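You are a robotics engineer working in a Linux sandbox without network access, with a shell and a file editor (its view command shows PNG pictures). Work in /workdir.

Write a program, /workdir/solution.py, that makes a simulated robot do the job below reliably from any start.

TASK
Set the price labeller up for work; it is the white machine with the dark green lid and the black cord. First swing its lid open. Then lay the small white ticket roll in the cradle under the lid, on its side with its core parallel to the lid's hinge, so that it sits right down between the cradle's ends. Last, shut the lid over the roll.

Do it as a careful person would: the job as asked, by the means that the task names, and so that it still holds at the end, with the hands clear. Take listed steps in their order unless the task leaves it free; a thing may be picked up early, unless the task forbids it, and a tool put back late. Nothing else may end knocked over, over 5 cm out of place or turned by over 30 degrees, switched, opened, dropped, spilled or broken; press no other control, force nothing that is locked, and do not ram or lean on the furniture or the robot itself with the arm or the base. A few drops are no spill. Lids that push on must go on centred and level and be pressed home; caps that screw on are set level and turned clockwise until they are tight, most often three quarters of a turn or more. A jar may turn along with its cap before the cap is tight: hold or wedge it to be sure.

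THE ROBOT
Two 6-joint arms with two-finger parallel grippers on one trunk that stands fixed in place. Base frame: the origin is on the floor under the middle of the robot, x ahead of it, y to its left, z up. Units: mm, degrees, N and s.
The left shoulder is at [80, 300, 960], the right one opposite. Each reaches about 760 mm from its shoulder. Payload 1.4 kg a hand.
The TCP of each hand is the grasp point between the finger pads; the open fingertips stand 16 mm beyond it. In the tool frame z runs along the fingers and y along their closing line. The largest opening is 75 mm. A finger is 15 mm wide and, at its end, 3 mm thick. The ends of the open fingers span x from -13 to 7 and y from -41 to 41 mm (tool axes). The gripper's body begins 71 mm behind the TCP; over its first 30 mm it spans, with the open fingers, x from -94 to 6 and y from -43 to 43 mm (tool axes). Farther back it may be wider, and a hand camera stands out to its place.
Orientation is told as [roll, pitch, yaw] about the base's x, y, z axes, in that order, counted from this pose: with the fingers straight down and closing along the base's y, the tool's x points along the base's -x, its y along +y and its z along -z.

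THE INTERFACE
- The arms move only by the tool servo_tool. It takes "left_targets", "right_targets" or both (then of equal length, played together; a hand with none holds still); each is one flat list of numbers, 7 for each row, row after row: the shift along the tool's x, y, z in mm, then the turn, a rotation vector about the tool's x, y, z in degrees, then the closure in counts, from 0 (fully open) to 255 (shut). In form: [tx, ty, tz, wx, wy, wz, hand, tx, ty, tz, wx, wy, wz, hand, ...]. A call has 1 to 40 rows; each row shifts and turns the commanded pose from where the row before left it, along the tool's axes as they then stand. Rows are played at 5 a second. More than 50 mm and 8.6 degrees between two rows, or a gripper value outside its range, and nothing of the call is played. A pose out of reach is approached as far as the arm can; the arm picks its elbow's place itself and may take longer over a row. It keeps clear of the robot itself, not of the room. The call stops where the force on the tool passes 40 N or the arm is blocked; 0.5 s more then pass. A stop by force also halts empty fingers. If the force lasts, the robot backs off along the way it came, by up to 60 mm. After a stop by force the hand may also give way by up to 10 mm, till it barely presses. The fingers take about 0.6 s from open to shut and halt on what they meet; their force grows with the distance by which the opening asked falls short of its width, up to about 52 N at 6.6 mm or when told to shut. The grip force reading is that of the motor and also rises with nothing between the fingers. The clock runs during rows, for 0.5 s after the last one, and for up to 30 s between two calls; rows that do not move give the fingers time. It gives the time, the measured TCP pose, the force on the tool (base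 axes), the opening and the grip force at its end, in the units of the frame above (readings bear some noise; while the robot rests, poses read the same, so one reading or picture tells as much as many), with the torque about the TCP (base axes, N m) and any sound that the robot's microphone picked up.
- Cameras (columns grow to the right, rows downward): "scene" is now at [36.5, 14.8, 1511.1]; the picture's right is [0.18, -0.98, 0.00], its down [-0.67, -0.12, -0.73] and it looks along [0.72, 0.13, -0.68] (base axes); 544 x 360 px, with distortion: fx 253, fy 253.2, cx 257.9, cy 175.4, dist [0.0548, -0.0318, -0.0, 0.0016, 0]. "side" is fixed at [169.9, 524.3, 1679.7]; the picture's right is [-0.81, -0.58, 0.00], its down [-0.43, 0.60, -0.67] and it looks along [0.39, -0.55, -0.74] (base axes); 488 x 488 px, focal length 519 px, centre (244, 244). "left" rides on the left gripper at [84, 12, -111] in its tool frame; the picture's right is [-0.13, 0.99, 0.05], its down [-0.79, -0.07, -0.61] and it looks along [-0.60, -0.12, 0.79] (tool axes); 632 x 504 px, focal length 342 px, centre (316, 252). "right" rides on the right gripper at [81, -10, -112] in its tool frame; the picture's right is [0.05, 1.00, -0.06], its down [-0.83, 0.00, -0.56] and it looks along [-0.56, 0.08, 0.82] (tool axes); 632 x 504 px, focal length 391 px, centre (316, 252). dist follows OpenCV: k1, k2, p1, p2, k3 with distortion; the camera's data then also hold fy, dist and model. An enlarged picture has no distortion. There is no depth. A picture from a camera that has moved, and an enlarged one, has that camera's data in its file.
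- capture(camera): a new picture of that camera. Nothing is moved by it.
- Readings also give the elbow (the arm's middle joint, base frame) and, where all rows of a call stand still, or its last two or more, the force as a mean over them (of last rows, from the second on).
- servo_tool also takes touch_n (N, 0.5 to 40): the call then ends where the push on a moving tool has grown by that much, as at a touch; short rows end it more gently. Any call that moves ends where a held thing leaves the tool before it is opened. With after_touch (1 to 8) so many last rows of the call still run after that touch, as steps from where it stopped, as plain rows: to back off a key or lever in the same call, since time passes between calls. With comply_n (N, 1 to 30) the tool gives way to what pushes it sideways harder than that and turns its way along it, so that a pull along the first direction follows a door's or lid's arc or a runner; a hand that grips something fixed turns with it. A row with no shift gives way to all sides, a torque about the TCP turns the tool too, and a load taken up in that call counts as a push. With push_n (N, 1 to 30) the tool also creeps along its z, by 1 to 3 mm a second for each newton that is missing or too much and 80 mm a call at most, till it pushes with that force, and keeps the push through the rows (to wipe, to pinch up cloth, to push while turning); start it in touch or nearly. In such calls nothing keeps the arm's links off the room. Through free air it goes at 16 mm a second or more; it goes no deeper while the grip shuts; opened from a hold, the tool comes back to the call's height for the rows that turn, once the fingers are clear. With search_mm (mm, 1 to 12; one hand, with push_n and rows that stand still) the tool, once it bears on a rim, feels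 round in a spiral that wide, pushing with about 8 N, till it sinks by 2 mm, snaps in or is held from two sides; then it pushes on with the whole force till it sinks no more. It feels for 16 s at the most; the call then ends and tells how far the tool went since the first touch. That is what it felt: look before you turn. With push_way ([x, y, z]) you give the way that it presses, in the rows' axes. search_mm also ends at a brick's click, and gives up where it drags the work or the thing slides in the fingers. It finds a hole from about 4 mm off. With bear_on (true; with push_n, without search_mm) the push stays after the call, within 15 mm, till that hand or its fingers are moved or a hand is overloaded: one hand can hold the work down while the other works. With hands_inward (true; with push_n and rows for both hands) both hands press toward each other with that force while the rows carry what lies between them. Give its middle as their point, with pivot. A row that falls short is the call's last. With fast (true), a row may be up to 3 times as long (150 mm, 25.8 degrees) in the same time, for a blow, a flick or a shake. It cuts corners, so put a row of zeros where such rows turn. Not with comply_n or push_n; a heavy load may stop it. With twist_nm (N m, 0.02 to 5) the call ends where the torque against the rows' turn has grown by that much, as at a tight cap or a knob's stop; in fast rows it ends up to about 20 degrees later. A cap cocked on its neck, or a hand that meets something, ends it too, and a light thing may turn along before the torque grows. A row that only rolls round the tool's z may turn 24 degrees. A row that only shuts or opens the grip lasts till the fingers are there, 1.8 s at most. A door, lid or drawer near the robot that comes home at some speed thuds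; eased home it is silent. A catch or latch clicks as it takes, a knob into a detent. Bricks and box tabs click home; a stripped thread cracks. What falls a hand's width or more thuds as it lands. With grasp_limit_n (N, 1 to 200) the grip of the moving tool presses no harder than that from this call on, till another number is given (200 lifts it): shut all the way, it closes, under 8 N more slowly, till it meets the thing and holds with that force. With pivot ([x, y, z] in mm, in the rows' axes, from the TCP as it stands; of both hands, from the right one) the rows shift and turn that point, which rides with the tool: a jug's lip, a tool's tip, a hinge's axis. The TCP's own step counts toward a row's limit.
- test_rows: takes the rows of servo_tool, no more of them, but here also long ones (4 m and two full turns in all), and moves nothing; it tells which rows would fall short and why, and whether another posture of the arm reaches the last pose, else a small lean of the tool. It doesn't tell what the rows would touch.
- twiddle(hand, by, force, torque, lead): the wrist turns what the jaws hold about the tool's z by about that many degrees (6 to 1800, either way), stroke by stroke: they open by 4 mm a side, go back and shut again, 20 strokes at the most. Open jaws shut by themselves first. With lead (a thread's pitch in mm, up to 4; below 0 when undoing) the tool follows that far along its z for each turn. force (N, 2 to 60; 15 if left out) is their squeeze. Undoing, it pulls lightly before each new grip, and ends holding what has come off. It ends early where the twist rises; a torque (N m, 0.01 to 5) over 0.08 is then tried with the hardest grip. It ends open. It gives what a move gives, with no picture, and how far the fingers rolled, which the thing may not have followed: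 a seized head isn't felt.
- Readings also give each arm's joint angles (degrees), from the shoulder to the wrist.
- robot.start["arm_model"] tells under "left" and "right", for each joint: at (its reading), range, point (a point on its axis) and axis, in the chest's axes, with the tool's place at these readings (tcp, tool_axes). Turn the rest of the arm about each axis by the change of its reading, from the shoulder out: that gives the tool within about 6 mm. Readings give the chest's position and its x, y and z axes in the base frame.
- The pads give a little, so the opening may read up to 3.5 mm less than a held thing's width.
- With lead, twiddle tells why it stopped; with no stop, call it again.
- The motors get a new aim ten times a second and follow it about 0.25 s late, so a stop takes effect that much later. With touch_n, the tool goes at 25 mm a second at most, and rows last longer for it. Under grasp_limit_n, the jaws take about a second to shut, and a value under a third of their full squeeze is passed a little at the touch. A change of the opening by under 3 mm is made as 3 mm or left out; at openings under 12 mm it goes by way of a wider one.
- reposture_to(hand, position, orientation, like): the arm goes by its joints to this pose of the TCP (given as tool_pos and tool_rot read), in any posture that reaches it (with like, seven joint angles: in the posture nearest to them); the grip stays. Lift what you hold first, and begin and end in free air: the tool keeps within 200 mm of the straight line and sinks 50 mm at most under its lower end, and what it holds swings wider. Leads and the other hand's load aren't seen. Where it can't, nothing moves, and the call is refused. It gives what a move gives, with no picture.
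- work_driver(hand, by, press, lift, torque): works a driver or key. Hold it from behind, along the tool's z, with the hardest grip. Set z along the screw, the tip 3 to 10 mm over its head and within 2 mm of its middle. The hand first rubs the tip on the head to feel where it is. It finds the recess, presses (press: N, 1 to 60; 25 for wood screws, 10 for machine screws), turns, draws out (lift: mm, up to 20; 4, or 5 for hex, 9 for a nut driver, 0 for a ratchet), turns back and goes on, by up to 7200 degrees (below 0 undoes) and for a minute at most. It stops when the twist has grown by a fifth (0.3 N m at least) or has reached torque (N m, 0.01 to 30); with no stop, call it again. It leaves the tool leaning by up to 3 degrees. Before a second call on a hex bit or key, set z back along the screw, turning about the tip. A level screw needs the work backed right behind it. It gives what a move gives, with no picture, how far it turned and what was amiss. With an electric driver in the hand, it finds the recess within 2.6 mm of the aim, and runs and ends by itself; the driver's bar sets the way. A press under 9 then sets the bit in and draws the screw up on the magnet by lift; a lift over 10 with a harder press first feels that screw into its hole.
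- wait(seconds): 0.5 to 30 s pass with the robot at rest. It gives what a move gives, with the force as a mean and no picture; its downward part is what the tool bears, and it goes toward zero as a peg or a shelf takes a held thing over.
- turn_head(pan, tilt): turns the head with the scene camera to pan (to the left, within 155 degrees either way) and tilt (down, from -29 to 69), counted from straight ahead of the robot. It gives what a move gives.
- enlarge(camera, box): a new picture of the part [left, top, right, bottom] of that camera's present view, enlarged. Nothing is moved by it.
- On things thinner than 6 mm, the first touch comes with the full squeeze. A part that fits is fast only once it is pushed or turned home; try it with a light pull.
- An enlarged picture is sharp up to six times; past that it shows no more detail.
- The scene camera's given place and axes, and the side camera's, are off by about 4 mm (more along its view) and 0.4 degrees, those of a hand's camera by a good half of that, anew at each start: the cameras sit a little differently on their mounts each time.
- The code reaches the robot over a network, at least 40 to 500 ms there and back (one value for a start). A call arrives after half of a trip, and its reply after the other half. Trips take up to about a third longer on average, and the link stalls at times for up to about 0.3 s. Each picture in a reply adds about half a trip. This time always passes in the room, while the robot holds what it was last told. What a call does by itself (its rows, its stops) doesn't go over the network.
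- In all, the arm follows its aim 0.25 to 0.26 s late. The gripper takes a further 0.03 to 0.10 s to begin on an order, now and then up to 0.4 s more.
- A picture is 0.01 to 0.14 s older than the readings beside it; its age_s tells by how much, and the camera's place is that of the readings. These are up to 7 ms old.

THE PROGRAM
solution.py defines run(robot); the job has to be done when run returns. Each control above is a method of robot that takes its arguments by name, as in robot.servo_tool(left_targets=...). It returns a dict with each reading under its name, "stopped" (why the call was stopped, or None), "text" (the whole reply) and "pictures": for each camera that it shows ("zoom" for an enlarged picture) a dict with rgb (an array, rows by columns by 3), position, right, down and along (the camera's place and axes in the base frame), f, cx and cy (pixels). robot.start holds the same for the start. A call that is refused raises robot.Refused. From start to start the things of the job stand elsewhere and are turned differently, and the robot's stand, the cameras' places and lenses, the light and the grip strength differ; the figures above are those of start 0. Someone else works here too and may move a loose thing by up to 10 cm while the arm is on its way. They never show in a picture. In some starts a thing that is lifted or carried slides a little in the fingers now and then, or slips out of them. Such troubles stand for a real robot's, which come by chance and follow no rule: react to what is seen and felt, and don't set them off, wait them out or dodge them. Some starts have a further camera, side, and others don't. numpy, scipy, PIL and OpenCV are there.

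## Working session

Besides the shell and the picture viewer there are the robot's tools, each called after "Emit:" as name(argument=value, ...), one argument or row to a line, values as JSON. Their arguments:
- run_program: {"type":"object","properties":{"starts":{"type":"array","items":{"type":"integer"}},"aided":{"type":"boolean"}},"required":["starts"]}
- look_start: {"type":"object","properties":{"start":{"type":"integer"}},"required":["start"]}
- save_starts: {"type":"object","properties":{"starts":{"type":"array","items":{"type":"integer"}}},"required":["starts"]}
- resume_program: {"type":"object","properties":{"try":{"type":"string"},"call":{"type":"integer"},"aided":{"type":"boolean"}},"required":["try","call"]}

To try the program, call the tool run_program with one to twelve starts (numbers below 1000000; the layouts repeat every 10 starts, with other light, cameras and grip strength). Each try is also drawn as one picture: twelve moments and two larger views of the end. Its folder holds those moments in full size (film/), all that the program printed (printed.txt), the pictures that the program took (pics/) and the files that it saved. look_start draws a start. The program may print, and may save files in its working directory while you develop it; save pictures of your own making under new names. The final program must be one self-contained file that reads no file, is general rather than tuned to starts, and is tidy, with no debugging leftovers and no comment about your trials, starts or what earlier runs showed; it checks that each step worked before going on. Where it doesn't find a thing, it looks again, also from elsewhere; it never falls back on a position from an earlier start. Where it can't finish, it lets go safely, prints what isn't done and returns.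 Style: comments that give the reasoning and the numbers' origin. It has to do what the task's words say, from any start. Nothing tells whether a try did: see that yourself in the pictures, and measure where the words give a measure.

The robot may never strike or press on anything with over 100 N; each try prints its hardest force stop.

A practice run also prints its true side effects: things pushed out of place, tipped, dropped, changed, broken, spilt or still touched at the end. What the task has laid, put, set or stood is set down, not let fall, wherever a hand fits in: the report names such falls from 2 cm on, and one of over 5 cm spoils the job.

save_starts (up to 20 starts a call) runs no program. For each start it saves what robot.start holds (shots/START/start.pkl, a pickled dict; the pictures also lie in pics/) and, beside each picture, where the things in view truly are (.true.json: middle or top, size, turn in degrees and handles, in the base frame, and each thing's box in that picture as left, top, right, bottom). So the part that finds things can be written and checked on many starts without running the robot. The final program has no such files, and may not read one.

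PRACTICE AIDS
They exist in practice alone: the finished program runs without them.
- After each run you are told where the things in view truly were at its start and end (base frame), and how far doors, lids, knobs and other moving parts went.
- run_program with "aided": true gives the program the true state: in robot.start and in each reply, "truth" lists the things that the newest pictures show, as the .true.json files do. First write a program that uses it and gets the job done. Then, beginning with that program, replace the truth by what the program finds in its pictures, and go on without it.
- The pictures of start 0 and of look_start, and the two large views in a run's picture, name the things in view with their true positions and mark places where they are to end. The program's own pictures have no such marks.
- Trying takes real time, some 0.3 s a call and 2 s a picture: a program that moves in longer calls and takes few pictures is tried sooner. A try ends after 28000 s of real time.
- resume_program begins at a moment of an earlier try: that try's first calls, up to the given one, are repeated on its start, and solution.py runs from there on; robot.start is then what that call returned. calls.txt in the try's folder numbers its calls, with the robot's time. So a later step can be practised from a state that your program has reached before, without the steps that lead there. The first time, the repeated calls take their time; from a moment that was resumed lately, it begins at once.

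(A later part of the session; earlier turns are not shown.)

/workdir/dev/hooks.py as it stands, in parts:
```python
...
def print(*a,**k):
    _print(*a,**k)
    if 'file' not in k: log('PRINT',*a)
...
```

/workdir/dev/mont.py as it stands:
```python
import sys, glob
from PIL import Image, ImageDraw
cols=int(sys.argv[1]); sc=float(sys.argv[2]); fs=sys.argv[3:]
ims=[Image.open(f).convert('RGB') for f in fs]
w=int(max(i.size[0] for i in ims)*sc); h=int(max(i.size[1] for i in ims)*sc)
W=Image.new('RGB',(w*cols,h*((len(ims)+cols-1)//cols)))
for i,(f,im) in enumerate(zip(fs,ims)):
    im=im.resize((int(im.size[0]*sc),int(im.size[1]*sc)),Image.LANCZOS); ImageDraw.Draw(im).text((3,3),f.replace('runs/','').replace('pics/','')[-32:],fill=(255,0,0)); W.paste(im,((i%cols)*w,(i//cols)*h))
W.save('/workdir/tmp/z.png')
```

Emit:
run_program(
  starts=[8120,8231,8342,8453,8564,8675,8786,8897,8908,9019,512345,777779],
)

```text
start 8120: the program ran to its end; ended at 126 s after 69 calls; force stops 0; side effects: none; picture: runs/035_start8120/film.png
truly, at the start (base frame, mm): labeller roll lid middle [746.0, 87.0, 976.0], turned to 9.6 degrees (shut 0.0, open 105.0); ticket roll middle [481.0, 62.0, 888.0], turned -97.0 degrees; right bench drawer middle [453.0, 139.0, 740.0], slid to 0.0 (shut 0.0, open 330.0); delivery note middle [604.0, -138.0, 859.0], turned -93.0 degrees; ink pad middle [742.0, -218.0, 867.0], turned -96.0 degrees; print key middle [712.0, 1.0, 961.0], slid to -0.0 (shut 0.0, open 2.0)
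truly, at the end (base frame, mm): labeller roll lid middle [746.0, 86.0, 965.0], turned to -0.0 degrees (shut 0.0, open 105.0); ticket roll middle [742.0, 88.0, 922.0], turned -92.0 degrees; delivery note middle [604.0, -138.0, 859.0], turned -93.0 degrees; ink pad middle [742.0, -218.0, 867.0], turned -96.0 degrees; toilet gel cap middle [707.0, 704.0, 1054.0], turned -113.0 degrees; toilet gel bottle middle [707.0, 704.0, 953.0], turned -113.0 degrees; right bench drawer middle [453.0, 139.0, 740.0], slid to 0.0 (shut 0.0, open 330.0); print key middle [712.0, 1.0, 961.0], slid to -0.0 (shut 0.0, open 2.0); boxed bulb middle [798.0, 626.0, 917.0], turned -94.0 degrees
truly, parts that move: labeller roll lid turns from 0 (shut) to 105 (open) degrees: 9.6 at the start, -0 to 105 on the way, -0 at the end; right bench drawer slides from 0 (shut) to 330 (open) mm: 0 at the start, 0 to 0 on the way, 0 at the end; print key slides from 0 (shut) to 2 (open) mm: -0 at the start, -0 to -0 on the way, -0 at the end; clear key slides from 0 (shut) to 2 (open) mm: -0 at the start, -0 to -0 on the way, -0 at the end; surface spray trigger turns from 0 (shut) to 20 (open) degrees: -0 at the start, -0 to -0 on the way, -0 at the end

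start 8231: the program ran to its end; ended at 144 s after 73 calls; force stops 0; side effects: none; picture: runs/035_start8231/film.png
truly, at the start (base frame, mm): labeller roll lid middle [753.0, 69.0, 975.0], turned to -0.0 degrees (shut 0.0, open 105.0); ticket roll middle [481.0, 13.0, 898.0], turned -97.0 degrees; right bench drawer middle [464.0, 143.0, 750.0], slid to 0.0 (shut 0.0, open 330.0); delivery note middle [595.0, -144.0, 869.0], turned -97.0 degrees; ink pad middle [766.0, -186.0, 877.0], turned -88.0 degrees
truly, at the end (base frame, mm): labeller roll lid middle [756.0, 70.0, 975.0], turned to -0.0 degrees (shut 0.0, open 105.0); ticket roll middle [769.0, 69.0, 932.0], turned -94.0 degrees; delivery note middle [595.0, -144.0, 869.0], turned -97.0 degrees; ink pad middle [766.0, -186.0, 877.0], turned -88.0 degrees; boxed bulb middle [767.0, 601.0, 927.0], turned -83.0 degrees; right bench drawer middle [464.0, 143.0, 750.0], slid to 0.0 (shut 0.0, open 330.0); print key middle [717.0, -13.0, 971.0], slid to -0.0 (shut 0.0, open 2.0)
truly, parts that move: labeller roll lid turns from 0 (shut) to 105 (open) degrees: -0 at the start, -0 to 105 on the way, -0 at the end; right bench drawer slides from 0 (shut) to 330 (open) mm: 0 at the start, 0 to 0 on the way, 0 at the end; print key slides from 0 (shut) to 2 (open) mm: -0 at the start, -0 to -0 on the way, -0 at the end; clear key slides from 0 (shut) to 2 (open) mm: -0 at the start, -0 to -0 on the way, -0 at the end; surface spray trigger turns from 0 (shut) to 20 (open) degrees: -0 at the start, -0 to -0 on the way, -0 at the end

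start 8342: the program ran to its end; ended at 152 s after 77 calls; force stops 0; side effects: none; picture: runs/035_start8342/film.png
truly, at the start (base frame, mm): labeller roll lid middle [757.0, 22.0, 992.0], turned to 16.8 degrees (shut 0.0, open 105.0); ticket roll middle [490.0, -1.0, 895.0], turned 79.0 degrees; labeller roll bay top [757.0, 22.0, 902.0], turned -1.0 degrees; right bench drawer middle [462.0, 64.0, 748.0], slid to 0.0 (shut 0.0, open 330.0); delivery note middle [621.0, -209.0, 867.0], turned -91.0 degrees; ink pad middle [785.0, -258.0, 875.0], turned -79.0 degrees
truly, at the end (base frame, mm): labeller roll lid middle [730.0, 34.0, 973.0], turned to -0.0 degrees (shut 0.0, open 105.0); ticket roll middle [736.0, 35.0, 930.0], turned 86.0 degrees; delivery note middle [621.0, -209.0, 867.0], turned -91.0 degrees; print key middle [684.0, -46.0, 969.0], slid to -0.0 (shut 0.0, open 2.0); ink pad middle [785.0, -258.0, 875.0], turned -79.0 degrees; toilet gel cap middle [686.0, 721.0, 1062.0], turned -164.0 degrees; toilet gel bottle middle [686.0, 721.0, 961.0], turned -164.0 degrees; clear key middle [739.0, -56.0, 969.0], slid to -0.0 (shut 0.0, open 2.0); boxed bulb middle [802.0, 533.0, 924.0], turned -64.0 degrees
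truly, parts that move: labeller roll lid turns from 0 (shut) to 105 (open) degrees: 16.8 at the start, -0 to 103.6 on the way, -0 at the end; right bench drawer slides from 0 (shut) to 330 (open) mm: 0 at the start, 0 to 0 on the way, 0 at the end; print key slides from 0 (shut) to 2 (open) mm: -0 at the start, -0 to -0 on the way, -0 at the end; clear key slides from 0 (shut) to 2 (open) mm: -0 at the start, -0 to -0 on the way, -0 at the end; surface spray trigger turns from 0 (shut) to 20 (open) degrees: -0 at the start, -0 to -0 on the way, -0 at the end

start 8453: the program ran to its end; ended at 187 s after 86 calls; force stops 0; side effects: none; picture: runs/035_start8453/film.png
truly, at the start (base frame, mm): labeller roll lid middle [772.0, 138.0, 973.0], turned to -0.0 degrees (shut 0.0, open 105.0); ticket roll middle [480.0, 130.0, 895.0], turned -54.0 degrees; right bench drawer middle [482.0, 210.0, 748.0], slid to 0.0 (shut 0.0, open 330.0); delivery note middle [614.0, -76.0, 867.0], turned -96.0 degrees; print key middle [732.0, 55.0, 969.0], slid to -0.0 (shut 0.0, open 2.0)
truly, at the end (base frame, mm): labeller roll lid middle [766.0, 142.0, 973.0], turned to -0.0 degrees (shut 0.0, open 105.0); ticket roll middle [772.0, 144.0, 930.0], turned -98.0 degrees; delivery note middle [614.0, -76.0, 867.0], turned -96.0 degrees; right bench drawer middle [482.0, 210.0, 748.0], slid to 0.0 (shut 0.0, open 330.0)
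truly, parts that move: labeller roll lid turns from 0 (shut) to 105 (open) degrees: -0 at the start, -0 to 105 on the way, -0 at the end; right bench drawer slides from 0 (shut) to 330 (open) mm: 0 at the start, 0 to 0 on the way, 0 at the end; print key slides from 0 (shut) to 2 (open) mm: -0 at the start, -0 to -0 on the way, -0 at the end; clear key slides from 0 (shut) to 2 (open) mm: -0 at the start, -0 to -0 on the way, -0 at the end; surface spray trigger turns from 0 (shut) to 20 (open) degrees: -0 at the start, -0 to -0 on the way, -0 at the end

start 8564: the program ran to its end; ended at 120 s after 71 calls; force stops 0; side effects: none; picture: runs/035_start8564/film.png
truly, at the start (base frame, mm): labeller roll lid middle [784.0, 176.0, 975.0], turned to -0.0 degrees (shut 0.0, open 105.0); ticket roll middle [494.0, 93.0, 897.0], turned 117.0 degrees; right bench drawer middle [487.0, 202.0, 750.0], slid to 0.0 (shut 0.0, open 330.0); delivery note middle [663.0, -60.0, 869.0], turned -87.0 degrees
truly, at the end (base frame, mm): labeller roll lid middle [783.0, 173.0, 975.0], turned to -0.0 degrees (shut 0.0, open 105.0); ticket roll middle [780.0, 179.0, 932.0], turned 94.0 degrees; right bench drawer middle [487.0, 202.0, 750.0], slid to 0.0 (shut 0.0, open 330.0); delivery note middle [663.0, -60.0, 869.0], turned -87.0 degrees; boxed bulb middle [721.0, 725.0, 926.0], turned -114.0 degrees
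truly, parts that move: labeller roll lid turns from 0 (shut) to 105 (open) degrees: -0 at the start, -0 to 105 on the way, -0 at the end; right bench drawer slides from 0 (shut) to 330 (open) mm: 0 at the start, 0 to 0 on the way, 0 at the end; print key slides from 0 (shut) to 2 (open) mm: -0 at the start, -0 to -0 on the way, -0 at the end; clear key slides from 0 (shut) to 2 (open) mm: -0 at the start, -0 to -0 on the way, -0 at the end; surface spray trigger turns from 0 (shut) to 20 (open) degrees: -0 at the start, -0 to -0 on the way, -0 at the end

start 8675: the program ran to its end; ended at 142 s after 81 calls; force stops 0; side effects: none; picture: runs/035_start8675/film.png
truly, at the start (base frame, mm): labeller roll lid middle [768.0, 42.0, 980.0], turned to 10.1 degrees (shut 0.0, open 105.0); ticket roll middle [504.0, -40.0, 891.0], turned 85.0 degrees; delivery note middle [646.0, -195.0, 863.0], turned -87.0 degrees; right bench drawer middle [471.0, 67.0, 743.0], slid to 0.0 (shut 0.0, open 330.0); boxed bulb middle [686.0, 579.0, 920.0], turned -18.0 degrees; ink pad middle [840.0, -254.0, 871.0], turned -79.0 degrees; print key middle [742.0, -47.0, 964.0], slid to -0.0 (shut 0.0, open 2.0)
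truly, at the end (base frame, mm): labeller roll lid middle [736.0, 56.0, 968.0], turned to -0.0 degrees (shut 0.0, open 105.0); ticket roll middle [734.0, 57.0, 926.0], turned -98.0 degrees; delivery note middle [646.0, -195.0, 863.0], turned -87.0 degrees; boxed bulb middle [686.0, 579.0, 920.0], turned -18.0 degrees; print key middle [693.0, -25.0, 964.0], slid to -0.0 (shut 0.0, open 2.0); clear key middle [747.0, -33.0, 964.0], slid to -0.0 (shut 0.0, open 2.0); ink pad middle [840.0, -254.0, 871.0], turned -79.0 degrees
truly, parts that move: labeller roll lid turns from 0 (shut) to 105 (open) degrees: 10.1 at the start, -0 to 105 on the way, -0 at the end; right bench drawer slides from 0 (shut) to 330 (open) mm: 0 at the start, 0 to 0 on the way, 0 at the end; print key slides from 0 (shut) to 2 (open) mm: -0 at the start, -0 to -0 on the way, -0 at the end; clear key slides from 0 (shut) to 2 (open) mm: -0 at the start, -0 to -0 on the way, -0 at the end; surface spray trigger turns from 0 (shut) to 20 (open) degrees: -0 at the start, -0 to -0 on the way, -0 at the end

start 8786: the program ran to its end; ended at 119 s after 67 calls; force stops 0; side effects: none; picture: runs/035_start8786/film.png
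truly, at the start (base frame, mm): labeller roll lid middle [779.0, 154.0, 970.0], turned to 10.9 degrees (shut 0.0, open 105.0); ticket roll middle [487.0, 92.0, 880.0], turned -35.0 degrees; right bench drawer middle [481.0, 157.0, 732.0], slid to 0.0 (shut 0.0, open 330.0); delivery note middle [675.0, -92.0, 852.0], turned -83.0 degrees; print key middle [760.0, 63.0, 953.0], slid to -0.0 (shut 0.0, open 2.0)
truly, at the end (base frame, mm): labeller roll lid middle [779.0, 153.0, 957.0], turned to -0.0 degrees (shut 0.0, open 105.0); ticket roll middle [768.0, 158.0, 914.0], turned 97.0 degrees; delivery note middle [675.0, -92.0, 852.0], turned -83.0 degrees; right bench drawer middle [481.0, 157.0, 732.0], slid to 0.0 (shut 0.0, open 330.0)
truly, parts that move: labeller roll lid turns from 0 (shut) to 105 (open) degrees: 10.9 at the start, -0 to 105 on the way, -0 at the end; right bench drawer slides from 0 (shut) to 330 (open) mm: 0 at the start, 0 to 0 on the way, 0 at the end; print key slides from 0 (shut) to 2 (open) mm: -0 at the start, -0 to -0 on the way, -0 at the end; clear key slides from 0 (shut) to 2 (open) mm: -0 at the start, -0 to -0 on the way, -0 at the end; surface spray trigger turns from 0 (shut) to 20 (open) degrees: -0 at the start, -0 to -0 on the way, -0 at the end

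start 8897: the program ran to its end; ended at 131 s after 72 calls; force stops 0; side effects: none; picture: runs/035_start8897/film.png
truly, at the start (base frame, mm): labeller roll lid middle [789.0, 267.0, 967.0], turned to -0.0 degrees (shut 0.0, open 105.0); ticket roll middle [501.0, 182.0, 890.0], turned -177.0 degrees; right bench drawer middle [491.0, 276.0, 742.0], slid to 0.0 (shut 0.0, open 330.0); delivery note middle [682.0, 24.0, 861.0], turned -84.0 degrees; print key middle [768.0, 178.0, 963.0], slid to -0.0 (shut 0.0, open 2.0); clear key middle [823.0, 183.0, 963.0], slid to -0.0 (shut 0.0, open 2.0)
truly, at the end (base frame, mm): labeller roll lid middle [790.0, 264.0, 967.0], turned to -0.0 degrees (shut 0.0, open 105.0); ticket roll middle [791.0, 268.0, 924.0], turned -78.0 degrees; right bench drawer middle [491.0, 276.0, 742.0], slid to 0.0 (shut 0.0, open 330.0); print key middle [770.0, 175.0, 963.0], slid to -0.0 (shut 0.0, open 2.0); delivery note middle [682.0, 24.0, 861.0], turned -84.0 degrees
truly, parts that move: labeller roll lid turns from 0 (shut) to 105 (open) degrees: -0 at the start, -0 to 105 on the way, -0 at the end; right bench drawer slides from 0 (shut) to 330 (open) mm: 0 at the start, 0 to 0 on the way, 0 at the end; print key slides from 0 (shut) to 2 (open) mm: -0 at the start, -0 to -0 on the way, -0 at the end; clear key slides from 0 (shut) to 2 (open) mm: -0 at the start, -0 to -0 on the way, -0 at the end; surface spray trigger turns from 0 (shut) to 20 (open) degrees: -0 at the start, -0 to -0 on the way, -0 at the end

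start 8908: the program ran to its end; ended at 93 s after 49 calls; force stops 0; side effects: none; picture: runs/035_start8908/film.png
truly, at the start (base frame, mm): labeller roll lid middle [764.0, 235.0, 960.0], turned to -0.0 degrees (shut 0.0, open 105.0); ticket roll middle [486.0, 123.0, 883.0], turned 112.0 degrees; right bench drawer middle [467.0, 253.0, 735.0], slid to 0.0 (shut 0.0, open 330.0); print key middle [741.0, 147.0, 956.0], slid to -0.0 (shut 0.0, open 2.0); delivery note middle [650.0, -4.0, 854.0], turned -86.0 degrees; clear key middle [796.0, 151.0, 956.0], slid to -0.0 (shut 0.0, open 2.0)
truly, at the end (base frame, mm): labeller roll lid middle [764.0, 232.0, 960.0], turned to -0.0 degrees (shut 0.0, open 105.0); ticket roll middle [762.0, 234.0, 917.0], turned 94.0 degrees; right bench drawer middle [467.0, 253.0, 735.0], slid to 0.0 (shut 0.0, open 330.0); delivery note middle [650.0, -4.0, 854.0], turned -86.0 degrees; print key middle [742.0, 143.0, 956.0], slid to -0.0 (shut 0.0, open 2.0)
truly, parts that move: labeller roll lid turns from 0 (shut) to 105 (open) degrees: -0 at the start, -0 to 105 on the way, -0 at the end; right bench drawer slides from 0 (shut) to 330 (open) mm: 0 at the start, 0 to 0 on the way, 0 at the end; print key slides from 0 (shut) to 2 (open) mm: -0 at the start, -0 to -0 on the way, -0 at the end; clear key slides from 0 (shut) to 2 (open) mm: -0 at the start, -0 to -0 on the way, -0 at the end; surface spray trigger turns from 0 (shut) to 20 (open) degrees: -0 at the start, -0 to -0 on the way, -0 at the end

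start 9019: the program ran to its end; ended at 148 s after 81 calls; force stops 0; side effects: none; picture: runs/035_start9019/film.png
truly, at the start (base frame, mm): labeller roll lid middle [773.0, 14.0, 967.0], turned to -0.0 degrees (shut 0.0, open 105.0); ticket roll middle [487.0, 0.0, 890.0], turned 66.0 degrees; delivery note middle [616.0, -200.0, 862.0], turned -97.0 degrees; right bench drawer middle [484.0, 87.0, 742.0], slid to 0.0 (shut 0.0, open 330.0); ink pad middle [779.0, -255.0, 870.0], turned -95.0 degrees; print key middle [734.0, -69.0, 963.0], slid to -0.0 (shut 0.0, open 2.0)
truly, at the end (base frame, mm): labeller roll lid middle [746.0, 27.0, 967.0], turned to -0.0 degrees (shut 0.0, open 105.0); ticket roll middle [735.0, 29.0, 924.0], turned 73.0 degrees; delivery note middle [616.0, -200.0, 862.0], turned -97.0 degrees; print key middle [692.0, -47.0, 963.0], slid to -0.0 (shut 0.0, open 2.0); ink pad middle [779.0, -255.0, 870.0], turned -95.0 degrees; clear key middle [744.0, -64.0, 963.0], slid to -0.0 (shut 0.0, open 2.0)
truly, parts that move: labeller roll lid turns from 0 (shut) to 105 (open) degrees: -0 at the start, -0 to 105 on the way, -0 at the end; right bench drawer slides from 0 (shut) to 330 (open) mm: 0 at the start, 0 to 0 on the way, 0 at the end; print key slides from 0 (shut) to 2 (open) mm: -0 at the start, -0 to -0 on the way, -0 at the end; clear key slides from 0 (shut) to 2 (open) mm: -0 at the start, -0 to -0 on the way, -0 at the end; surface spray trigger turns from 0 (shut) to 20 (open) degrees: -0 at the start, -0 to -0 on the way, -0 at the end

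start 512345: the program ran to its end; ended at 153 s after 81 calls; force stops 0; side effects: none; picture: runs/035_start512345/film.png
truly, at the start (base frame, mm): labeller roll lid middle [768.0, 42.0, 980.0], turned to 10.1 degrees (shut 0.0, open 105.0); ticket roll middle [504.0, -40.0, 891.0], turned 85.0 degrees; delivery note middle [646.0, -195.0, 863.0], turned -87.0 degrees; right bench drawer middle [471.0, 67.0, 743.0], slid to 0.0 (shut 0.0, open 330.0); boxed bulb middle [686.0, 579.0, 920.0], turned -18.0 degrees; ink pad middle [840.0, -254.0, 871.0], turned -79.0 degrees; print key middle [742.0, -47.0, 964.0], slid to -0.0 (shut 0.0, open 2.0)
truly, at the end (base frame, mm): labeller roll lid middle [739.0, 53.0, 968.0], turned to -0.0 degrees (shut 0.0, open 105.0); ticket roll middle [735.0, 57.0, 926.0], turned -95.0 degrees; delivery note middle [646.0, -195.0, 863.0], turned -87.0 degrees; boxed bulb middle [686.0, 579.0, 920.0], turned -18.0 degrees; toilet gel bottle middle [714.0, 676.0, 957.0], turned -117.0 degrees; print key middle [697.0, -28.0, 964.0], slid to -0.0 (shut 0.0, open 2.0); clear key middle [752.0, -36.0, 964.0], slid to -0.0 (shut 0.0, open 2.0)
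truly, parts that move: labeller roll lid turns from 0 (shut) to 105 (open) degrees: 10.1 at the start, -0 to 105 on the way, -0 at the end; right bench drawer slides from 0 (shut) to 330 (open) mm: 0 at the start, 0 to 0 on the way, 0 at the end; print key slides from 0 (shut) to 2 (open) mm: -0 at the start, -0 to -0 on the way, -0 at the end; clear key slides from 0 (shut) to 2 (open) mm: -0 at the start, -0 to -0 on the way, -0 at the end; surface spray trigger turns from 0 (shut) to 20 (open) degrees: -0 at the start, -0 to -0 on the way, -0 at the end

start 777779: the program ran to its end; ended at 145 s after 82 calls; force stops 0; side effects: none; picture: runs/035_start777779/film.png
truly, at the start (base frame, mm): labeller roll lid middle [773.0, 14.0, 967.0], turned to -0.0 degrees (shut 0.0, open 105.0); ticket roll middle [487.0, 0.0, 890.0], turned 66.0 degrees; delivery note middle [616.0, -200.0, 862.0], turned -97.0 degrees; right bench drawer middle [484.0, 87.0, 742.0], slid to 0.0 (shut 0.0, open 330.0); ink pad middle [779.0, -255.0, 870.0], turned -95.0 degrees; print key middle [734.0, -69.0, 963.0], slid to -0.0 (shut 0.0, open 2.0)
truly, at the end (base frame, mm): labeller roll lid middle [748.0, 28.0, 967.0], turned to -0.0 degrees (shut 0.0, open 105.0); ticket roll middle [769.0, 20.0, 924.0], turned 72.0 degrees; delivery note middle [616.0, -200.0, 862.0], turned -97.0 degrees; print key middle [693.0, -45.0, 963.0], slid to -0.0 (shut 0.0, open 2.0); ink pad middle [779.0, -255.0, 870.0], turned -95.0 degrees; clear key middle [745.0, -62.0, 963.0], slid to -0.0 (shut 0.0, open 2.0)
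truly, parts that move: labeller roll lid turns from 0 (shut) to 105 (open) degrees: -0 at the start, -0 to 105 on the way, -0 at the end; right bench drawer slides from 0 (shut) to 330 (open) mm: 0 at the start, 0 to 0 on the way, 0 at the end; print key slides from 0 (shut) to 2 (open) mm: -0 at the start, -0 to -0 on the way, -0 at the end; clear key slides from 0 (shut) to 2 (open) mm: -0 at the start, -0 to -0 on the way, -0 at the end; surface spray trigger turns from 0 (shut) to 20 (open) degrees: -0 at the start, -0 to -0 on the way, -0 at the end
```

```bash
cd /workdir; tail -n 5 runs/035_*/printed.txt | grep -v '^$'
```

```text
==> runs/035_start512345/printed.txt <==
==> runs/035_start777779/printed.txt <==
==> runs/035_start8120/printed.txt <==
==> runs/035_start8231/printed.txt <==
==> runs/035_start8342/printed.txt <==
==> runs/035_start8453/printed.txt <==
==> runs/035_start8564/printed.txt <==
==> runs/035_start8675/printed.txt <==
==> runs/035_start8786/printed.txt <==
==> runs/035_start8897/printed.txt <==
==> runs/035_start8908/printed.txt <==
==> runs/035_start9019/printed.txt <==
```

```bash
cd /workdir; python3 dev/mont.py 4 0.62 $(for d in runs/035_*; do ls $d/pics/*_zoom.png | tail -2 | head -1; done); python3 - <<'EOF'
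import numpy as np
# start: lid middle at start, at end, print key at end, roll's turn at end (from the run's report)
d={8120:((746,87),(746,86),(712,1),-92),8231:((753,69),(756,70),(717,-13),-94),8342:((757,22),(730,34),(684,-46),86),8675:((768,42),(736,56),(693,-25),-98),
8897:((789,267),(790,264),(770,175),-78),8908:((764,235),(764,232),(742,143),94),9019:((773,14),(746,27),(692,-47),73),512345:((768,42),(739,53),(697,-28),-95),777779:((773,14),(748,28),(693,-45),72)}
ref=np.degrees(np.arctan2(-87.5,-29.5))
for k,(a,b,p,t) in d.items():
    v=np.subtract(p,b); yaw=np.degrees(np.arctan2(v[1],v[0]))-ref
    print(k,'lid moved %.0f mm'%np.linalg.norm(np.subtract(a,b)),'core off hinge %.0f deg'%((t-90-yaw+90)%180-90))
EOF
```

```text
8120 lid moved 1 mm core off hinge 1 deg
8231 lid moved 3 mm core off hinge 3 deg
8342 lid moved 30 mm core off hinge 7 deg
8675 lid moved 35 mm core off hinge 1 deg
8897 lid moved 3 mm core off hinge 6 deg
8908 lid moved 3 mm core off hinge -1 deg
9019 lid moved 30 mm core off hinge 0 deg
512345 lid moved 31 mm core off hinge 4 deg
777779 lid moved 29 mm core off hinge 0 deg
```

View /workdir/tmp/z.png

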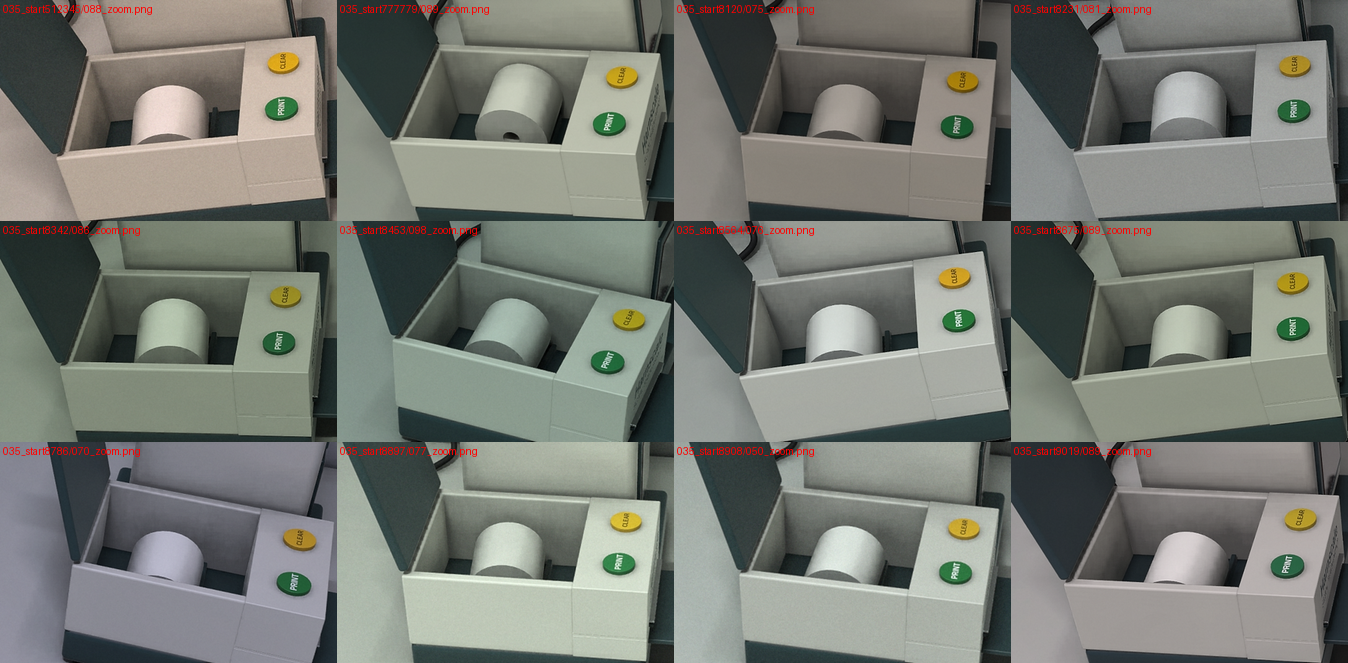

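View /workdir/runs/035_start777779/film.png

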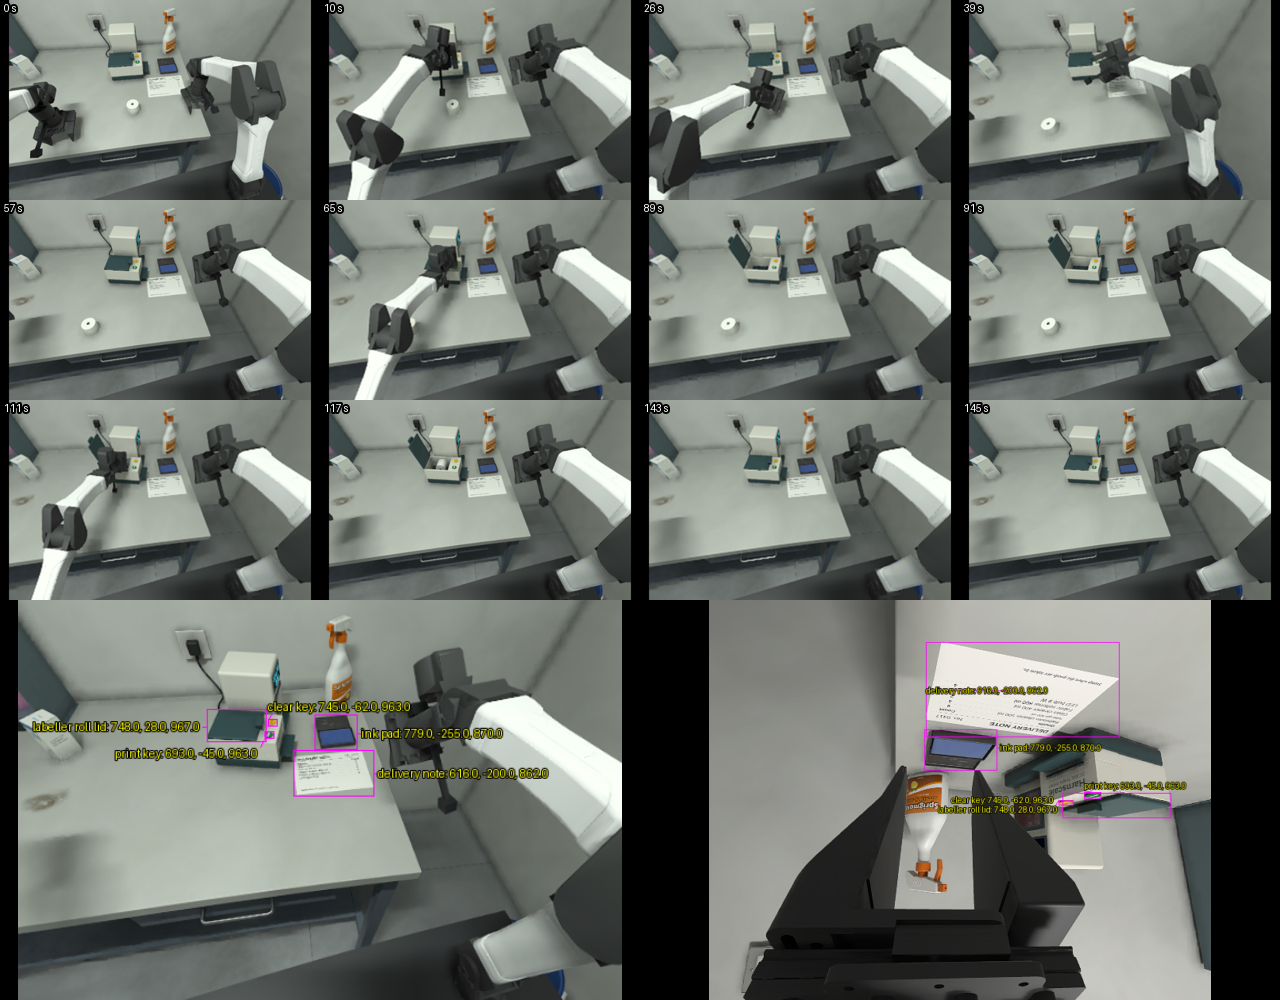

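Emit:
run_program(
  starts=[13570,24681,35792,46803,57914,68025,79136,80247,91358,102469,654322,999995],
)

```text
start 13570: the program ran to its end; ended at 128 s after 69 calls; force stops 0; side effects: none; picture: runs/036_start13570/film.png
truly, at the start (base frame, mm): labeller roll lid middle [746.0, 87.0, 976.0], turned to 9.6 degrees (shut 0.0, open 105.0); ticket roll middle [481.0, 62.0, 888.0], turned -97.0 degrees; right bench drawer middle [453.0, 139.0, 740.0], slid to 0.0 (shut 0.0, open 330.0); delivery note middle [604.0, -138.0, 859.0], turned -93.0 degrees; ink pad middle [742.0, -218.0, 867.0], turned -96.0 degrees; print key middle [712.0, 1.0, 961.0], slid to -0.0 (shut 0.0, open 2.0)
truly, at the end (base frame, mm): labeller roll lid middle [746.0, 86.0, 965.0], turned to -0.0 degrees (shut 0.0, open 105.0); ticket roll middle [742.0, 87.0, 922.0], turned -92.0 degrees; delivery note middle [604.0, -138.0, 859.0], turned -93.0 degrees; ink pad middle [742.0, -218.0, 867.0], turned -96.0 degrees; right bench drawer middle [453.0, 139.0, 740.0], slid to 0.0 (shut 0.0, open 330.0); print key middle [712.0, 1.0, 961.0], slid to -0.0 (shut 0.0, open 2.0); boxed bulb middle [798.0, 626.0, 917.0], turned -94.0 degrees
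truly, parts that move: labeller roll lid turns from 0 (shut) to 105 (open) degrees: 9.6 at the start, -0 to 105 on the way, -0 at the end; right bench drawer slides from 0 (shut) to 330 (open) mm: 0 at the start, 0 to 0 on the way, 0 at the end; print key slides from 0 (shut) to 2 (open) mm: -0 at the start, -0 to -0 on the way, -0 at the end; clear key slides from 0 (shut) to 2 (open) mm: -0 at the start, -0 to -0 on the way, -0 at the end; surface spray trigger turns from 0 (shut) to 20 (open) degrees: -0 at the start, -0 to -0 on the way, -0 at the end

start 24681: the program ran to its end; ended at 146 s after 68 calls; force stops 0; side effects: none; picture: runs/036_start24681/film.png
truly, at the start (base frame, mm): labeller roll lid middle [753.0, 69.0, 975.0], turned to -0.0 degrees (shut 0.0, open 105.0); ticket roll middle [481.0, 13.0, 898.0], turned -97.0 degrees; right bench drawer middle [464.0, 143.0, 750.0], slid to 0.0 (shut 0.0, open 330.0); delivery note middle [595.0, -144.0, 869.0], turned -97.0 degrees; ink pad middle [766.0, -186.0, 877.0], turned -88.0 degrees
truly, at the end (base frame, mm): labeller roll lid middle [753.0, 67.0, 975.0], turned to -0.0 degrees (shut 0.0, open 105.0); ticket roll middle [749.0, 67.0, 932.0], turned -95.0 degrees; delivery note middle [595.0, -144.0, 869.0], turned -97.0 degrees; ink pad middle [766.0, -186.0, 877.0], turned -88.0 degrees; boxed bulb middle [767.0, 601.0, 927.0], turned -83.0 degrees; right bench drawer middle [464.0, 143.0, 750.0], slid to 0.0 (shut 0.0, open 330.0); print key middle [714.0, -16.0, 971.0], slid to -0.0 (shut 0.0, open 2.0); clear key middle [769.0, -21.0, 971.0], slid to -0.0 (shut 0.0, open 2.0)
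truly, parts that move: labeller roll lid turns from 0 (shut) to 105 (open) degrees: -0 at the start, -0 to 105 on the way, -0 at the end; right bench drawer slides from 0 (shut) to 330 (open) mm: 0 at the start, 0 to 0 on the way, 0 at the end; print key slides from 0 (shut) to 2 (open) mm: -0 at the start, -0 to -0 on the way, -0 at the end; clear key slides from 0 (shut) to 2 (open) mm: -0 at the start, -0 to -0 on the way, -0 at the end; surface spray trigger turns from 0 (shut) to 20 (open) degrees: -0 at the start, -0 to -0 on the way, -0 at the end

start 35792: the program ran to its end; ended at 165 s after 88 calls; force stops 0; side effects: none; picture: runs/036_start35792/film.png
truly, at the start (base frame, mm): labeller roll lid middle [757.0, 22.0, 992.0], turned to 16.8 degrees (shut 0.0, open 105.0); ticket roll middle [490.0, -1.0, 895.0], turned 79.0 degrees; labeller roll bay top [757.0, 22.0, 902.0], turned -1.0 degrees; right bench drawer middle [462.0, 64.0, 748.0], slid to 0.0 (shut 0.0, open 330.0); delivery note middle [621.0, -209.0, 867.0], turned -91.0 degrees; ink pad middle [785.0, -258.0, 875.0], turned -79.0 degrees
truly, at the end (base frame, mm): labeller roll lid middle [737.0, 30.0, 973.0], turned to -0.0 degrees (shut 0.0, open 105.0); ticket roll middle [735.0, 31.0, 930.0], turned 80.0 degrees; delivery note middle [621.0, -209.0, 867.0], turned -91.0 degrees; print key middle [694.0, -51.0, 969.0], slid to -0.0 (shut 0.0, open 2.0); ink pad middle [785.0, -258.0, 875.0], turned -79.0 degrees; toilet gel cap middle [686.0, 721.0, 1062.0], turned -164.0 degrees; boxed bulb middle [802.0, 533.0, 924.0], turned -64.0 degrees; toilet gel bottle middle [686.0, 721.0, 961.0], turned -164.0 degrees; clear key middle [749.0,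 -60.0, 969.0], slid to -0.0 (shut 0.0, open 2.0)
truly, parts that move: labeller roll lid turns from 0 (shut) to 105 (open) degrees: 16.8 at the start, -0 to 104.7 on the way, -0 at the end; right bench drawer slides from 0 (shut) to 330 (open) mm: 0 at the start, 0 to 0 on the way, 0 at the end; print key slides from 0 (shut) to 2 (open) mm: -0 at the start, -0 to -0 on the way, -0 at the end; clear key slides from 0 (shut) to 2 (open) mm: -0 at the start, -0 to -0 on the way, -0 at the end; surface spray trigger turns from 0 (shut) to 20 (open) degrees: -0 at the start, -0 to -0 on the way, -0 at the end

start 46803: the program ran to its end; ended at 146 s after 73 calls; force stops 0; side effects: none; picture: runs/036_start46803/film.png
truly, at the start (base frame, mm): labeller roll lid middle [772.0, 138.0, 973.0], turned to -0.0 degrees (shut 0.0, open 105.0); ticket roll middle [480.0, 130.0, 895.0], turned -54.0 degrees; right bench drawer middle [482.0, 210.0, 748.0], slid to 0.0 (shut 0.0, open 330.0); delivery note middle [614.0, -76.0, 867.0], turned -96.0 degrees; print key middle [732.0, 55.0, 969.0], slid to -0.0 (shut 0.0, open 2.0); ink pad middle [822.0, -117.0, 875.0], turned -91.0 degrees
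truly, at the end (base frame, mm): labeller roll lid middle [770.0, 134.0, 973.0], turned to -0.0 degrees (shut 0.0, open 105.0); ticket roll middle [764.0, 136.0, 930.0], turned -91.0 degrees; delivery note middle [614.0, -76.0, 867.0], turned -96.0 degrees; right bench drawer middle [482.0, 210.0, 748.0], slid to 0.0 (shut 0.0, open 330.0)
truly, parts that move: labeller roll lid turns from 0 (shut) to 105 (open) degrees: -0 at the start, -0 to 105 on the way, -0 at the end; right bench drawer slides from 0 (shut) to 330 (open) mm: 0 at the start, 0 to 0 on the way, 0 at the end; print key slides from 0 (shut) to 2 (open) mm: -0 at the start, -0 to -0 on the way, -0 at the end; clear key slides from 0 (shut) to 2 (open) mm: -0 at the start, -0 to -0 on the way, -0 at the end; surface spray trigger turns from 0 (shut) to 20 (open) degrees: -0 at the start, -0 to -0 on the way, -0 at the end

start 57914: the program ran to its end; ended at 145 s after 74 calls; force stops 0; side effects: none; picture: runs/036_start57914/film.png
truly, at the start (base frame, mm): labeller roll lid middle [784.0, 176.0, 975.0], turned to -0.0 degrees (shut 0.0, open 105.0); ticket roll middle [494.0, 93.0, 897.0], turned 117.0 degrees; right bench drawer middle [487.0, 202.0, 750.0], slid to 0.0 (shut 0.0, open 330.0); delivery note middle [663.0, -60.0, 869.0], turned -87.0 degrees
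truly, at the end (base frame, mm): labeller roll lid middle [783.0, 172.0, 975.0], turned to -0.0 degrees (shut 0.0, open 105.0); ticket roll middle [783.0, 173.0, 932.0], turned -86.0 degrees; right bench drawer middle [487.0, 202.0, 750.0], slid to 0.0 (shut 0.0, open 330.0); delivery note middle [663.0, -60.0, 869.0], turned -87.0 degrees; boxed bulb middle [721.0, 725.0, 926.0], turned -114.0 degrees
truly, parts that move: labeller roll lid turns from 0 (shut) to 105 (open) degrees: -0 at the start, -0 to 105 on the way, -0 at the end; right bench drawer slides from 0 (shut) to 330 (open) mm: 0 at the start, 0 to 0 on the way, 0 at the end; print key slides from 0 (shut) to 2 (open) mm: -0 at the start, -0 to -0 on the way, -0 at the end; clear key slides from 0 (shut) to 2 (open) mm: -0 at the start, -0 to -0 on the way, -0 at the end; surface spray trigger turns from 0 (shut) to 20 (open) degrees: -0 at the start, -0 to -0 on the way, -0 at the end

start 68025: the program ran to its end; ended at 139 s after 77 calls; force stops 0; side effects: none; picture: runs/036_start68025/film.png
truly, at the start (base frame, mm): labeller roll lid middle [768.0, 42.0, 980.0], turned to 10.1 degrees (shut 0.0, open 105.0); ticket roll middle [504.0, -40.0, 891.0], turned 85.0 degrees; delivery note middle [646.0, -195.0, 863.0], turned -87.0 degrees; right bench drawer middle [471.0, 67.0, 743.0], slid to 0.0 (shut 0.0, open 330.0); boxed bulb middle [686.0, 579.0, 920.0], turned -18.0 degrees; ink pad middle [840.0, -254.0, 871.0], turned -79.0 degrees; print key middle [742.0, -47.0, 964.0], slid to -0.0 (shut 0.0, open 2.0)
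truly, at the end (base frame, mm): labeller roll lid middle [738.0, 52.0, 968.0], turned to -0.0 degrees (shut 0.0, open 105.0); ticket roll middle [732.0, 53.0, 926.0], turned -98.0 degrees; delivery note middle [646.0, -195.0, 863.0], turned -87.0 degrees; boxed bulb middle [686.0, 579.0, 920.0], turned -18.0 degrees; toilet gel cap middle [714.0, 676.0, 1057.0], turned -117.0 degrees; toilet gel bottle middle [714.0, 676.0, 957.0], turned -117.0 degrees; print key middle [697.0, -30.0, 964.0], slid to -0.0 (shut 0.0, open 2.0); clear key middle [751.0, -37.0, 964.0], slid to -0.0 (shut 0.0, open 2.0)
truly, parts that move: labeller roll lid turns from 0 (shut) to 105 (open) degrees: 10.1 at the start, -0 to 105 on the way, -0 at the end; right bench drawer slides from 0 (shut) to 330 (open) mm: 0 at the start, 0 to 0 on the way, 0 at the end; print key slides from 0 (shut) to 2 (open) mm: -0 at the start, -0 to -0 on the way, -0 at the end; clear key slides from 0 (shut) to 2 (open) mm: -0 at the start, -0 to -0 on the way, -0 at the end; surface spray trigger turns from 0 (shut) to 20 (open) degrees: -0 at the start, -0 to -0 on the way, -0 at the end

start 79136: the program ran to its end; ended at 108 s after 65 calls; force stops 0; side effects: none; picture: runs/036_start79136/film.png
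truly, at the start (base frame, mm): labeller roll lid middle [779.0, 154.0, 970.0], turned to 10.9 degrees (shut 0.0, open 105.0); ticket roll middle [487.0, 92.0, 880.0], turned -35.0 degrees; labeller roll bay top [779.0, 155.0, 886.0], turned 7.0 degrees; right bench drawer middle [481.0, 157.0, 732.0], slid to 0.0 (shut 0.0, open 330.0); delivery note middle [675.0, -92.0, 852.0], turned -83.0 degrees; print key middle [760.0, 63.0, 953.0], slid to -0.0 (shut 0.0, open 2.0)
truly, at the end (base frame, mm): labeller roll lid middle [779.0, 153.0, 957.0], turned to -0.0 degrees (shut 0.0, open 105.0); ticket roll middle [776.0, 155.0, 914.0], turned -78.0 degrees; labeller roll bay top [779.0, 155.0, 886.0], turned 7.0 degrees; delivery note middle [675.0, -92.0, 852.0], turned -83.0 degrees; right bench drawer middle [481.0, 157.0, 732.0], slid to 0.0 (shut 0.0, open 330.0)
truly, parts that move: labeller roll lid turns from 0 (shut) to 105 (open) degrees: 10.9 at the start, -0 to 104.8 on the way, -0 at the end; right bench drawer slides from 0 (shut) to 330 (open) mm: 0 at the start, 0 to 0 on the way, 0 at the end; print key slides from 0 (shut) to 2 (open) mm: -0 at the start, -0 to -0 on the way, -0 at the end; clear key slides from 0 (shut) to 2 (open) mm: -0 at the start, -0 to -0 on the way, -0 at the end; surface spray trigger turns from 0 (shut) to 20 (open) degrees: -0 at the start, -0 to -0 on the way, -0 at the end

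start 80247: the program ran to its end; ended at 106 s after 48 calls; force stops 0; side effects: none; picture: runs/036_start80247/film.png
truly, at the start (base frame, mm): labeller roll lid middle [789.0, 267.0, 967.0], turned to -0.0 degrees (shut 0.0, open 105.0); ticket roll middle [501.0, 182.0, 890.0], turned -177.0 degrees; right bench drawer middle [491.0, 276.0, 742.0], slid to 0.0 (shut 0.0, open 330.0); print key middle [768.0, 178.0, 963.0], slid to -0.0 (shut 0.0, open 2.0); delivery note middle [682.0, 24.0, 861.0], turned -84.0 degrees; clear key middle [823.0, 183.0, 963.0], slid to -0.0 (shut 0.0, open 2.0)
truly, at the end (base frame, mm): labeller roll lid middle [789.0, 266.0, 967.0], turned to -0.0 degrees (shut 0.0, open 105.0); ticket roll middle [792.0, 266.0, 924.0], turned 96.0 degrees; right bench drawer middle [491.0, 276.0, 742.0], slid to 0.0 (shut 0.0, open 330.0); print key middle [769.0, 176.0, 963.0], slid to -0.0 (shut 0.0, open 2.0); delivery note middle [682.0, 24.0, 861.0], turned -84.0 degrees
truly, parts that move: labeller roll lid turns from 0 (shut) to 105 (open) degrees: -0 at the start, -0 to 105 on the way, -0 at the end; right bench drawer slides from 0 (shut) to 330 (open) mm: 0 at the start, 0 to 0 on the way, 0 at the end; print key slides from 0 (shut) to 2 (open) mm: -0 at the start, -0 to -0 on the way, -0 at the end; clear key slides from 0 (shut) to 2 (open) mm: -0 at the start, -0 to -0 on the way, -0 at the end; surface spray trigger turns from 0 (shut) to 20 (open) degrees: -0 at the start, -0 to -0 on the way, -0 at the end

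start 91358: the program ran to its end; ended at 98 s after 50 calls; force stops 0; side effects: none; picture: runs/036_start91358/film.png
truly, at the start (base frame, mm): labeller roll lid middle [764.0, 235.0, 960.0], turned to -0.0 degrees (shut 0.0, open 105.0); ticket roll middle [486.0, 123.0, 883.0], turned 112.0 degrees; right bench drawer middle [467.0, 253.0, 735.0], slid to 0.0 (shut 0.0, open 330.0); print key middle [741.0, 147.0, 956.0], slid to -0.0 (shut 0.0, open 2.0); delivery note middle [650.0, -4.0, 854.0], turned -86.0 degrees; clear key middle [796.0, 151.0, 956.0], slid to -0.0 (shut 0.0, open 2.0)
truly, at the end (base frame, mm): labeller roll lid middle [765.0, 231.0, 960.0], turned to -0.0 degrees (shut 0.0, open 105.0); ticket roll middle [758.0, 235.0, 917.0], turned 95.0 degrees; right bench drawer middle [467.0, 253.0, 735.0], slid to 0.0 (shut 0.0, open 330.0); delivery note middle [650.0, -4.0, 854.0], turned -86.0 degrees; print key middle [744.0, 141.0, 956.0], slid to -0.0 (shut 0.0, open 2.0)
truly, parts that move: labeller roll lid turns from 0 (shut) to 105 (open) degrees: -0 at the start, -0 to 105 on the way, -0 at the end; right bench drawer slides from 0 (shut) to 330 (open) mm: 0 at the start, 0 to 0 on the way, 0 at the end; print key slides from 0 (shut) to 2 (open) mm: -0 at the start, -0 to -0 on the way, -0 at the end; clear key slides from 0 (shut) to 2 (open) mm: -0 at the start, -0 to -0 on the way, -0 at the end; surface spray trigger turns from 0 (shut) to 20 (open) degrees: -0 at the start, -0 to -0 on the way, -0 at the end

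start 102469: the program ran to its end; ended at 171 s after 83 calls; force stops 0; side effects: none; picture: runs/036_start102469/film.png
truly, at the start (base frame, mm): labeller roll lid middle [773.0, 14.0, 967.0], turned to -0.0 degrees (shut 0.0, open 105.0); ticket roll middle [487.0, 0.0, 890.0], turned 66.0 degrees; delivery note middle [616.0, -200.0, 862.0], turned -97.0 degrees; right bench drawer middle [484.0, 87.0, 742.0], slid to 0.0 (shut 0.0, open 330.0); ink pad middle [779.0, -255.0, 870.0], turned -95.0 degrees; print key middle [734.0, -69.0, 963.0], slid to -0.0 (shut 0.0, open 2.0)
truly, at the end (base frame, mm): labeller roll lid middle [747.0, 26.0, 967.0], turned to -0.0 degrees (shut 0.0, open 105.0); ticket roll middle [753.0, 25.0, 924.0], turned 77.0 degrees; delivery note middle [616.0, -200.0, 862.0], turned -97.0 degrees; print key middle [692.0, -47.0, 963.0], slid to -0.0 (shut 0.0, open 2.0); ink pad middle [779.0, -255.0, 870.0], turned -95.0 degrees; clear key middle [744.0, -64.0, 963.0], slid to -0.0 (shut 0.0, open 2.0)
truly, parts that move: labeller roll lid turns from 0 (shut) to 105 (open) degrees: -0 at the start, -0 to 105 on the way, -0 at the end; right bench drawer slides from 0 (shut) to 330 (open) mm: 0 at the start, 0 to 0 on the way, 0 at the end; print key slides from 0 (shut) to 2 (open) mm: -0 at the start, -0 to -0 on the way, -0 at the end; clear key slides from 0 (shut) to 2 (open) mm: -0 at the start, -0 to -0 on the way, -0 at the end; surface spray trigger turns from 0 (shut) to 20 (open) degrees: -0 at the start, -0 to -0 on the way, -0 at the end

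start 654322: the program ran to its end; ended at 168 s after 83 calls; force stops 0; side effects: none; picture: runs/036_start654322/film.png
truly, at the start (base frame, mm): labeller roll lid middle [757.0, 22.0, 992.0], turned to 16.8 degrees (shut 0.0, open 105.0); ticket roll middle [490.0, -1.0, 895.0], turned 79.0 degrees; labeller roll bay top [757.0, 22.0, 902.0], turned -1.0 degrees; right bench drawer middle [462.0, 64.0, 748.0], slid to 0.0 (shut 0.0, open 330.0); delivery note middle [621.0, -209.0, 867.0], turned -91.0 degrees; ink pad middle [785.0, -258.0, 875.0], turned -79.0 degrees
truly, at the end (base frame, mm): labeller roll lid middle [735.0, 30.0, 973.0], turned to -0.0 degrees (shut 0.0, open 105.0); ticket roll middle [733.0, 33.0, 930.0], turned 81.0 degrees; labeller roll bay top [735.0, 32.0, 902.0], turned -10.0 degrees; delivery note middle [621.0, -209.0, 867.0], turned -91.0 degrees; print key middle [690.0, -50.0, 969.0], slid to -0.0 (shut 0.0, open 2.0); ink pad middle [785.0, -258.0, 875.0], turned -79.0 degrees; toilet gel cap middle [686.0, 721.0, 1062.0], turned -164.0 degrees; clear key middle [744.0, -59.0, 969.0], slid to -0.0 (shut 0.0, open 2.0); boxed bulb middle [802.0, 533.0, 924.0], turned -64.0 degrees; toilet gel bottle middle [686.0, 721.0, 961.0], turned -164.0 degrees
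truly, parts that move: labeller roll lid turns from 0 (shut) to 105 (open) degrees: 16.8 at the start, -0 to 102.6 on the way, -0 at the end; right bench drawer slides from 0 (shut) to 330 (open) mm: 0 at the start, 0 to 0 on the way, 0 at the end; print key slides from 0 (shut) to 2 (open) mm: -0 at the start, -0 to -0 on the way, -0 at the end; clear key slides from 0 (shut) to 2 (open) mm: -0 at the start, -0 to -0 on the way, -0 at the end; surface spray trigger turns from 0 (shut) to 20 (open) degrees: -0 at the start, -0 to -0 on the way, -0 at the end

start 999995: the program ran to its end; ended at 160 s after 80 calls; force stops 0; side effects: none; picture: runs/036_start999995/film.png
truly, at the start (base frame, mm): labeller roll lid middle [768.0, 42.0, 980.0], turned to 10.1 degrees (shut 0.0, open 105.0); ticket roll middle [504.0, -40.0, 891.0], turned 85.0 degrees; labeller roll bay top [767.0, 43.0, 898.0], turned 3.0 degrees; delivery note middle [646.0, -195.0, 863.0], turned -87.0 degrees; right bench drawer middle [471.0, 67.0, 743.0], slid to 0.0 (shut 0.0, open 330.0); boxed bulb middle [686.0, 579.0, 920.0], turned -18.0 degrees; ink pad middle [840.0, -254.0, 871.0], turned -79.0 degrees; print key middle [742.0, -47.0, 964.0], slid to -0.0 (shut 0.0, open 2.0)
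truly, at the end (base frame, mm): labeller roll lid middle [737.0, 60.0, 968.0], turned to -0.0 degrees (shut 0.0, open 105.0); ticket roll middle [737.0, 63.0, 926.0], turned 81.0 degrees; delivery note middle [646.0, -195.0, 863.0], turned -87.0 degrees; boxed bulb middle [686.0, 579.0, 920.0], turned -18.0 degrees; toilet gel cap middle [714.0, 676.0, 1057.0], turned -117.0 degrees; toilet gel bottle middle [714.0, 676.0, 957.0], turned -117.0 degrees; print key middle [694.0, -21.0, 964.0], slid to -0.0 (shut 0.0, open 2.0); clear key middle [748.0, -30.0, 964.0], slid to -0.0 (shut 0.0, open 2.0)
truly, parts that move: labeller roll lid turns from 0 (shut) to 105 (open) degrees: 10.1 at the start, -0 to 105 on the way, -0 at the end; right bench drawer slides from 0 (shut) to 330 (open) mm: 0 at the start, 0 to 0 on the way, 0 at the end; print key slides from 0 (shut) to 2 (open) mm: -0 at the start, -0 to -0 on the way, -0 at the end; clear key slides from 0 (shut) to 2 (open) mm: -0 at the start, -0 to -0 on the way, -0 at the end; surface spray trigger turns from 0 (shut) to 20 (open) degrees: -0 at the start, -0 to -0 on the way, -0 at the end
```

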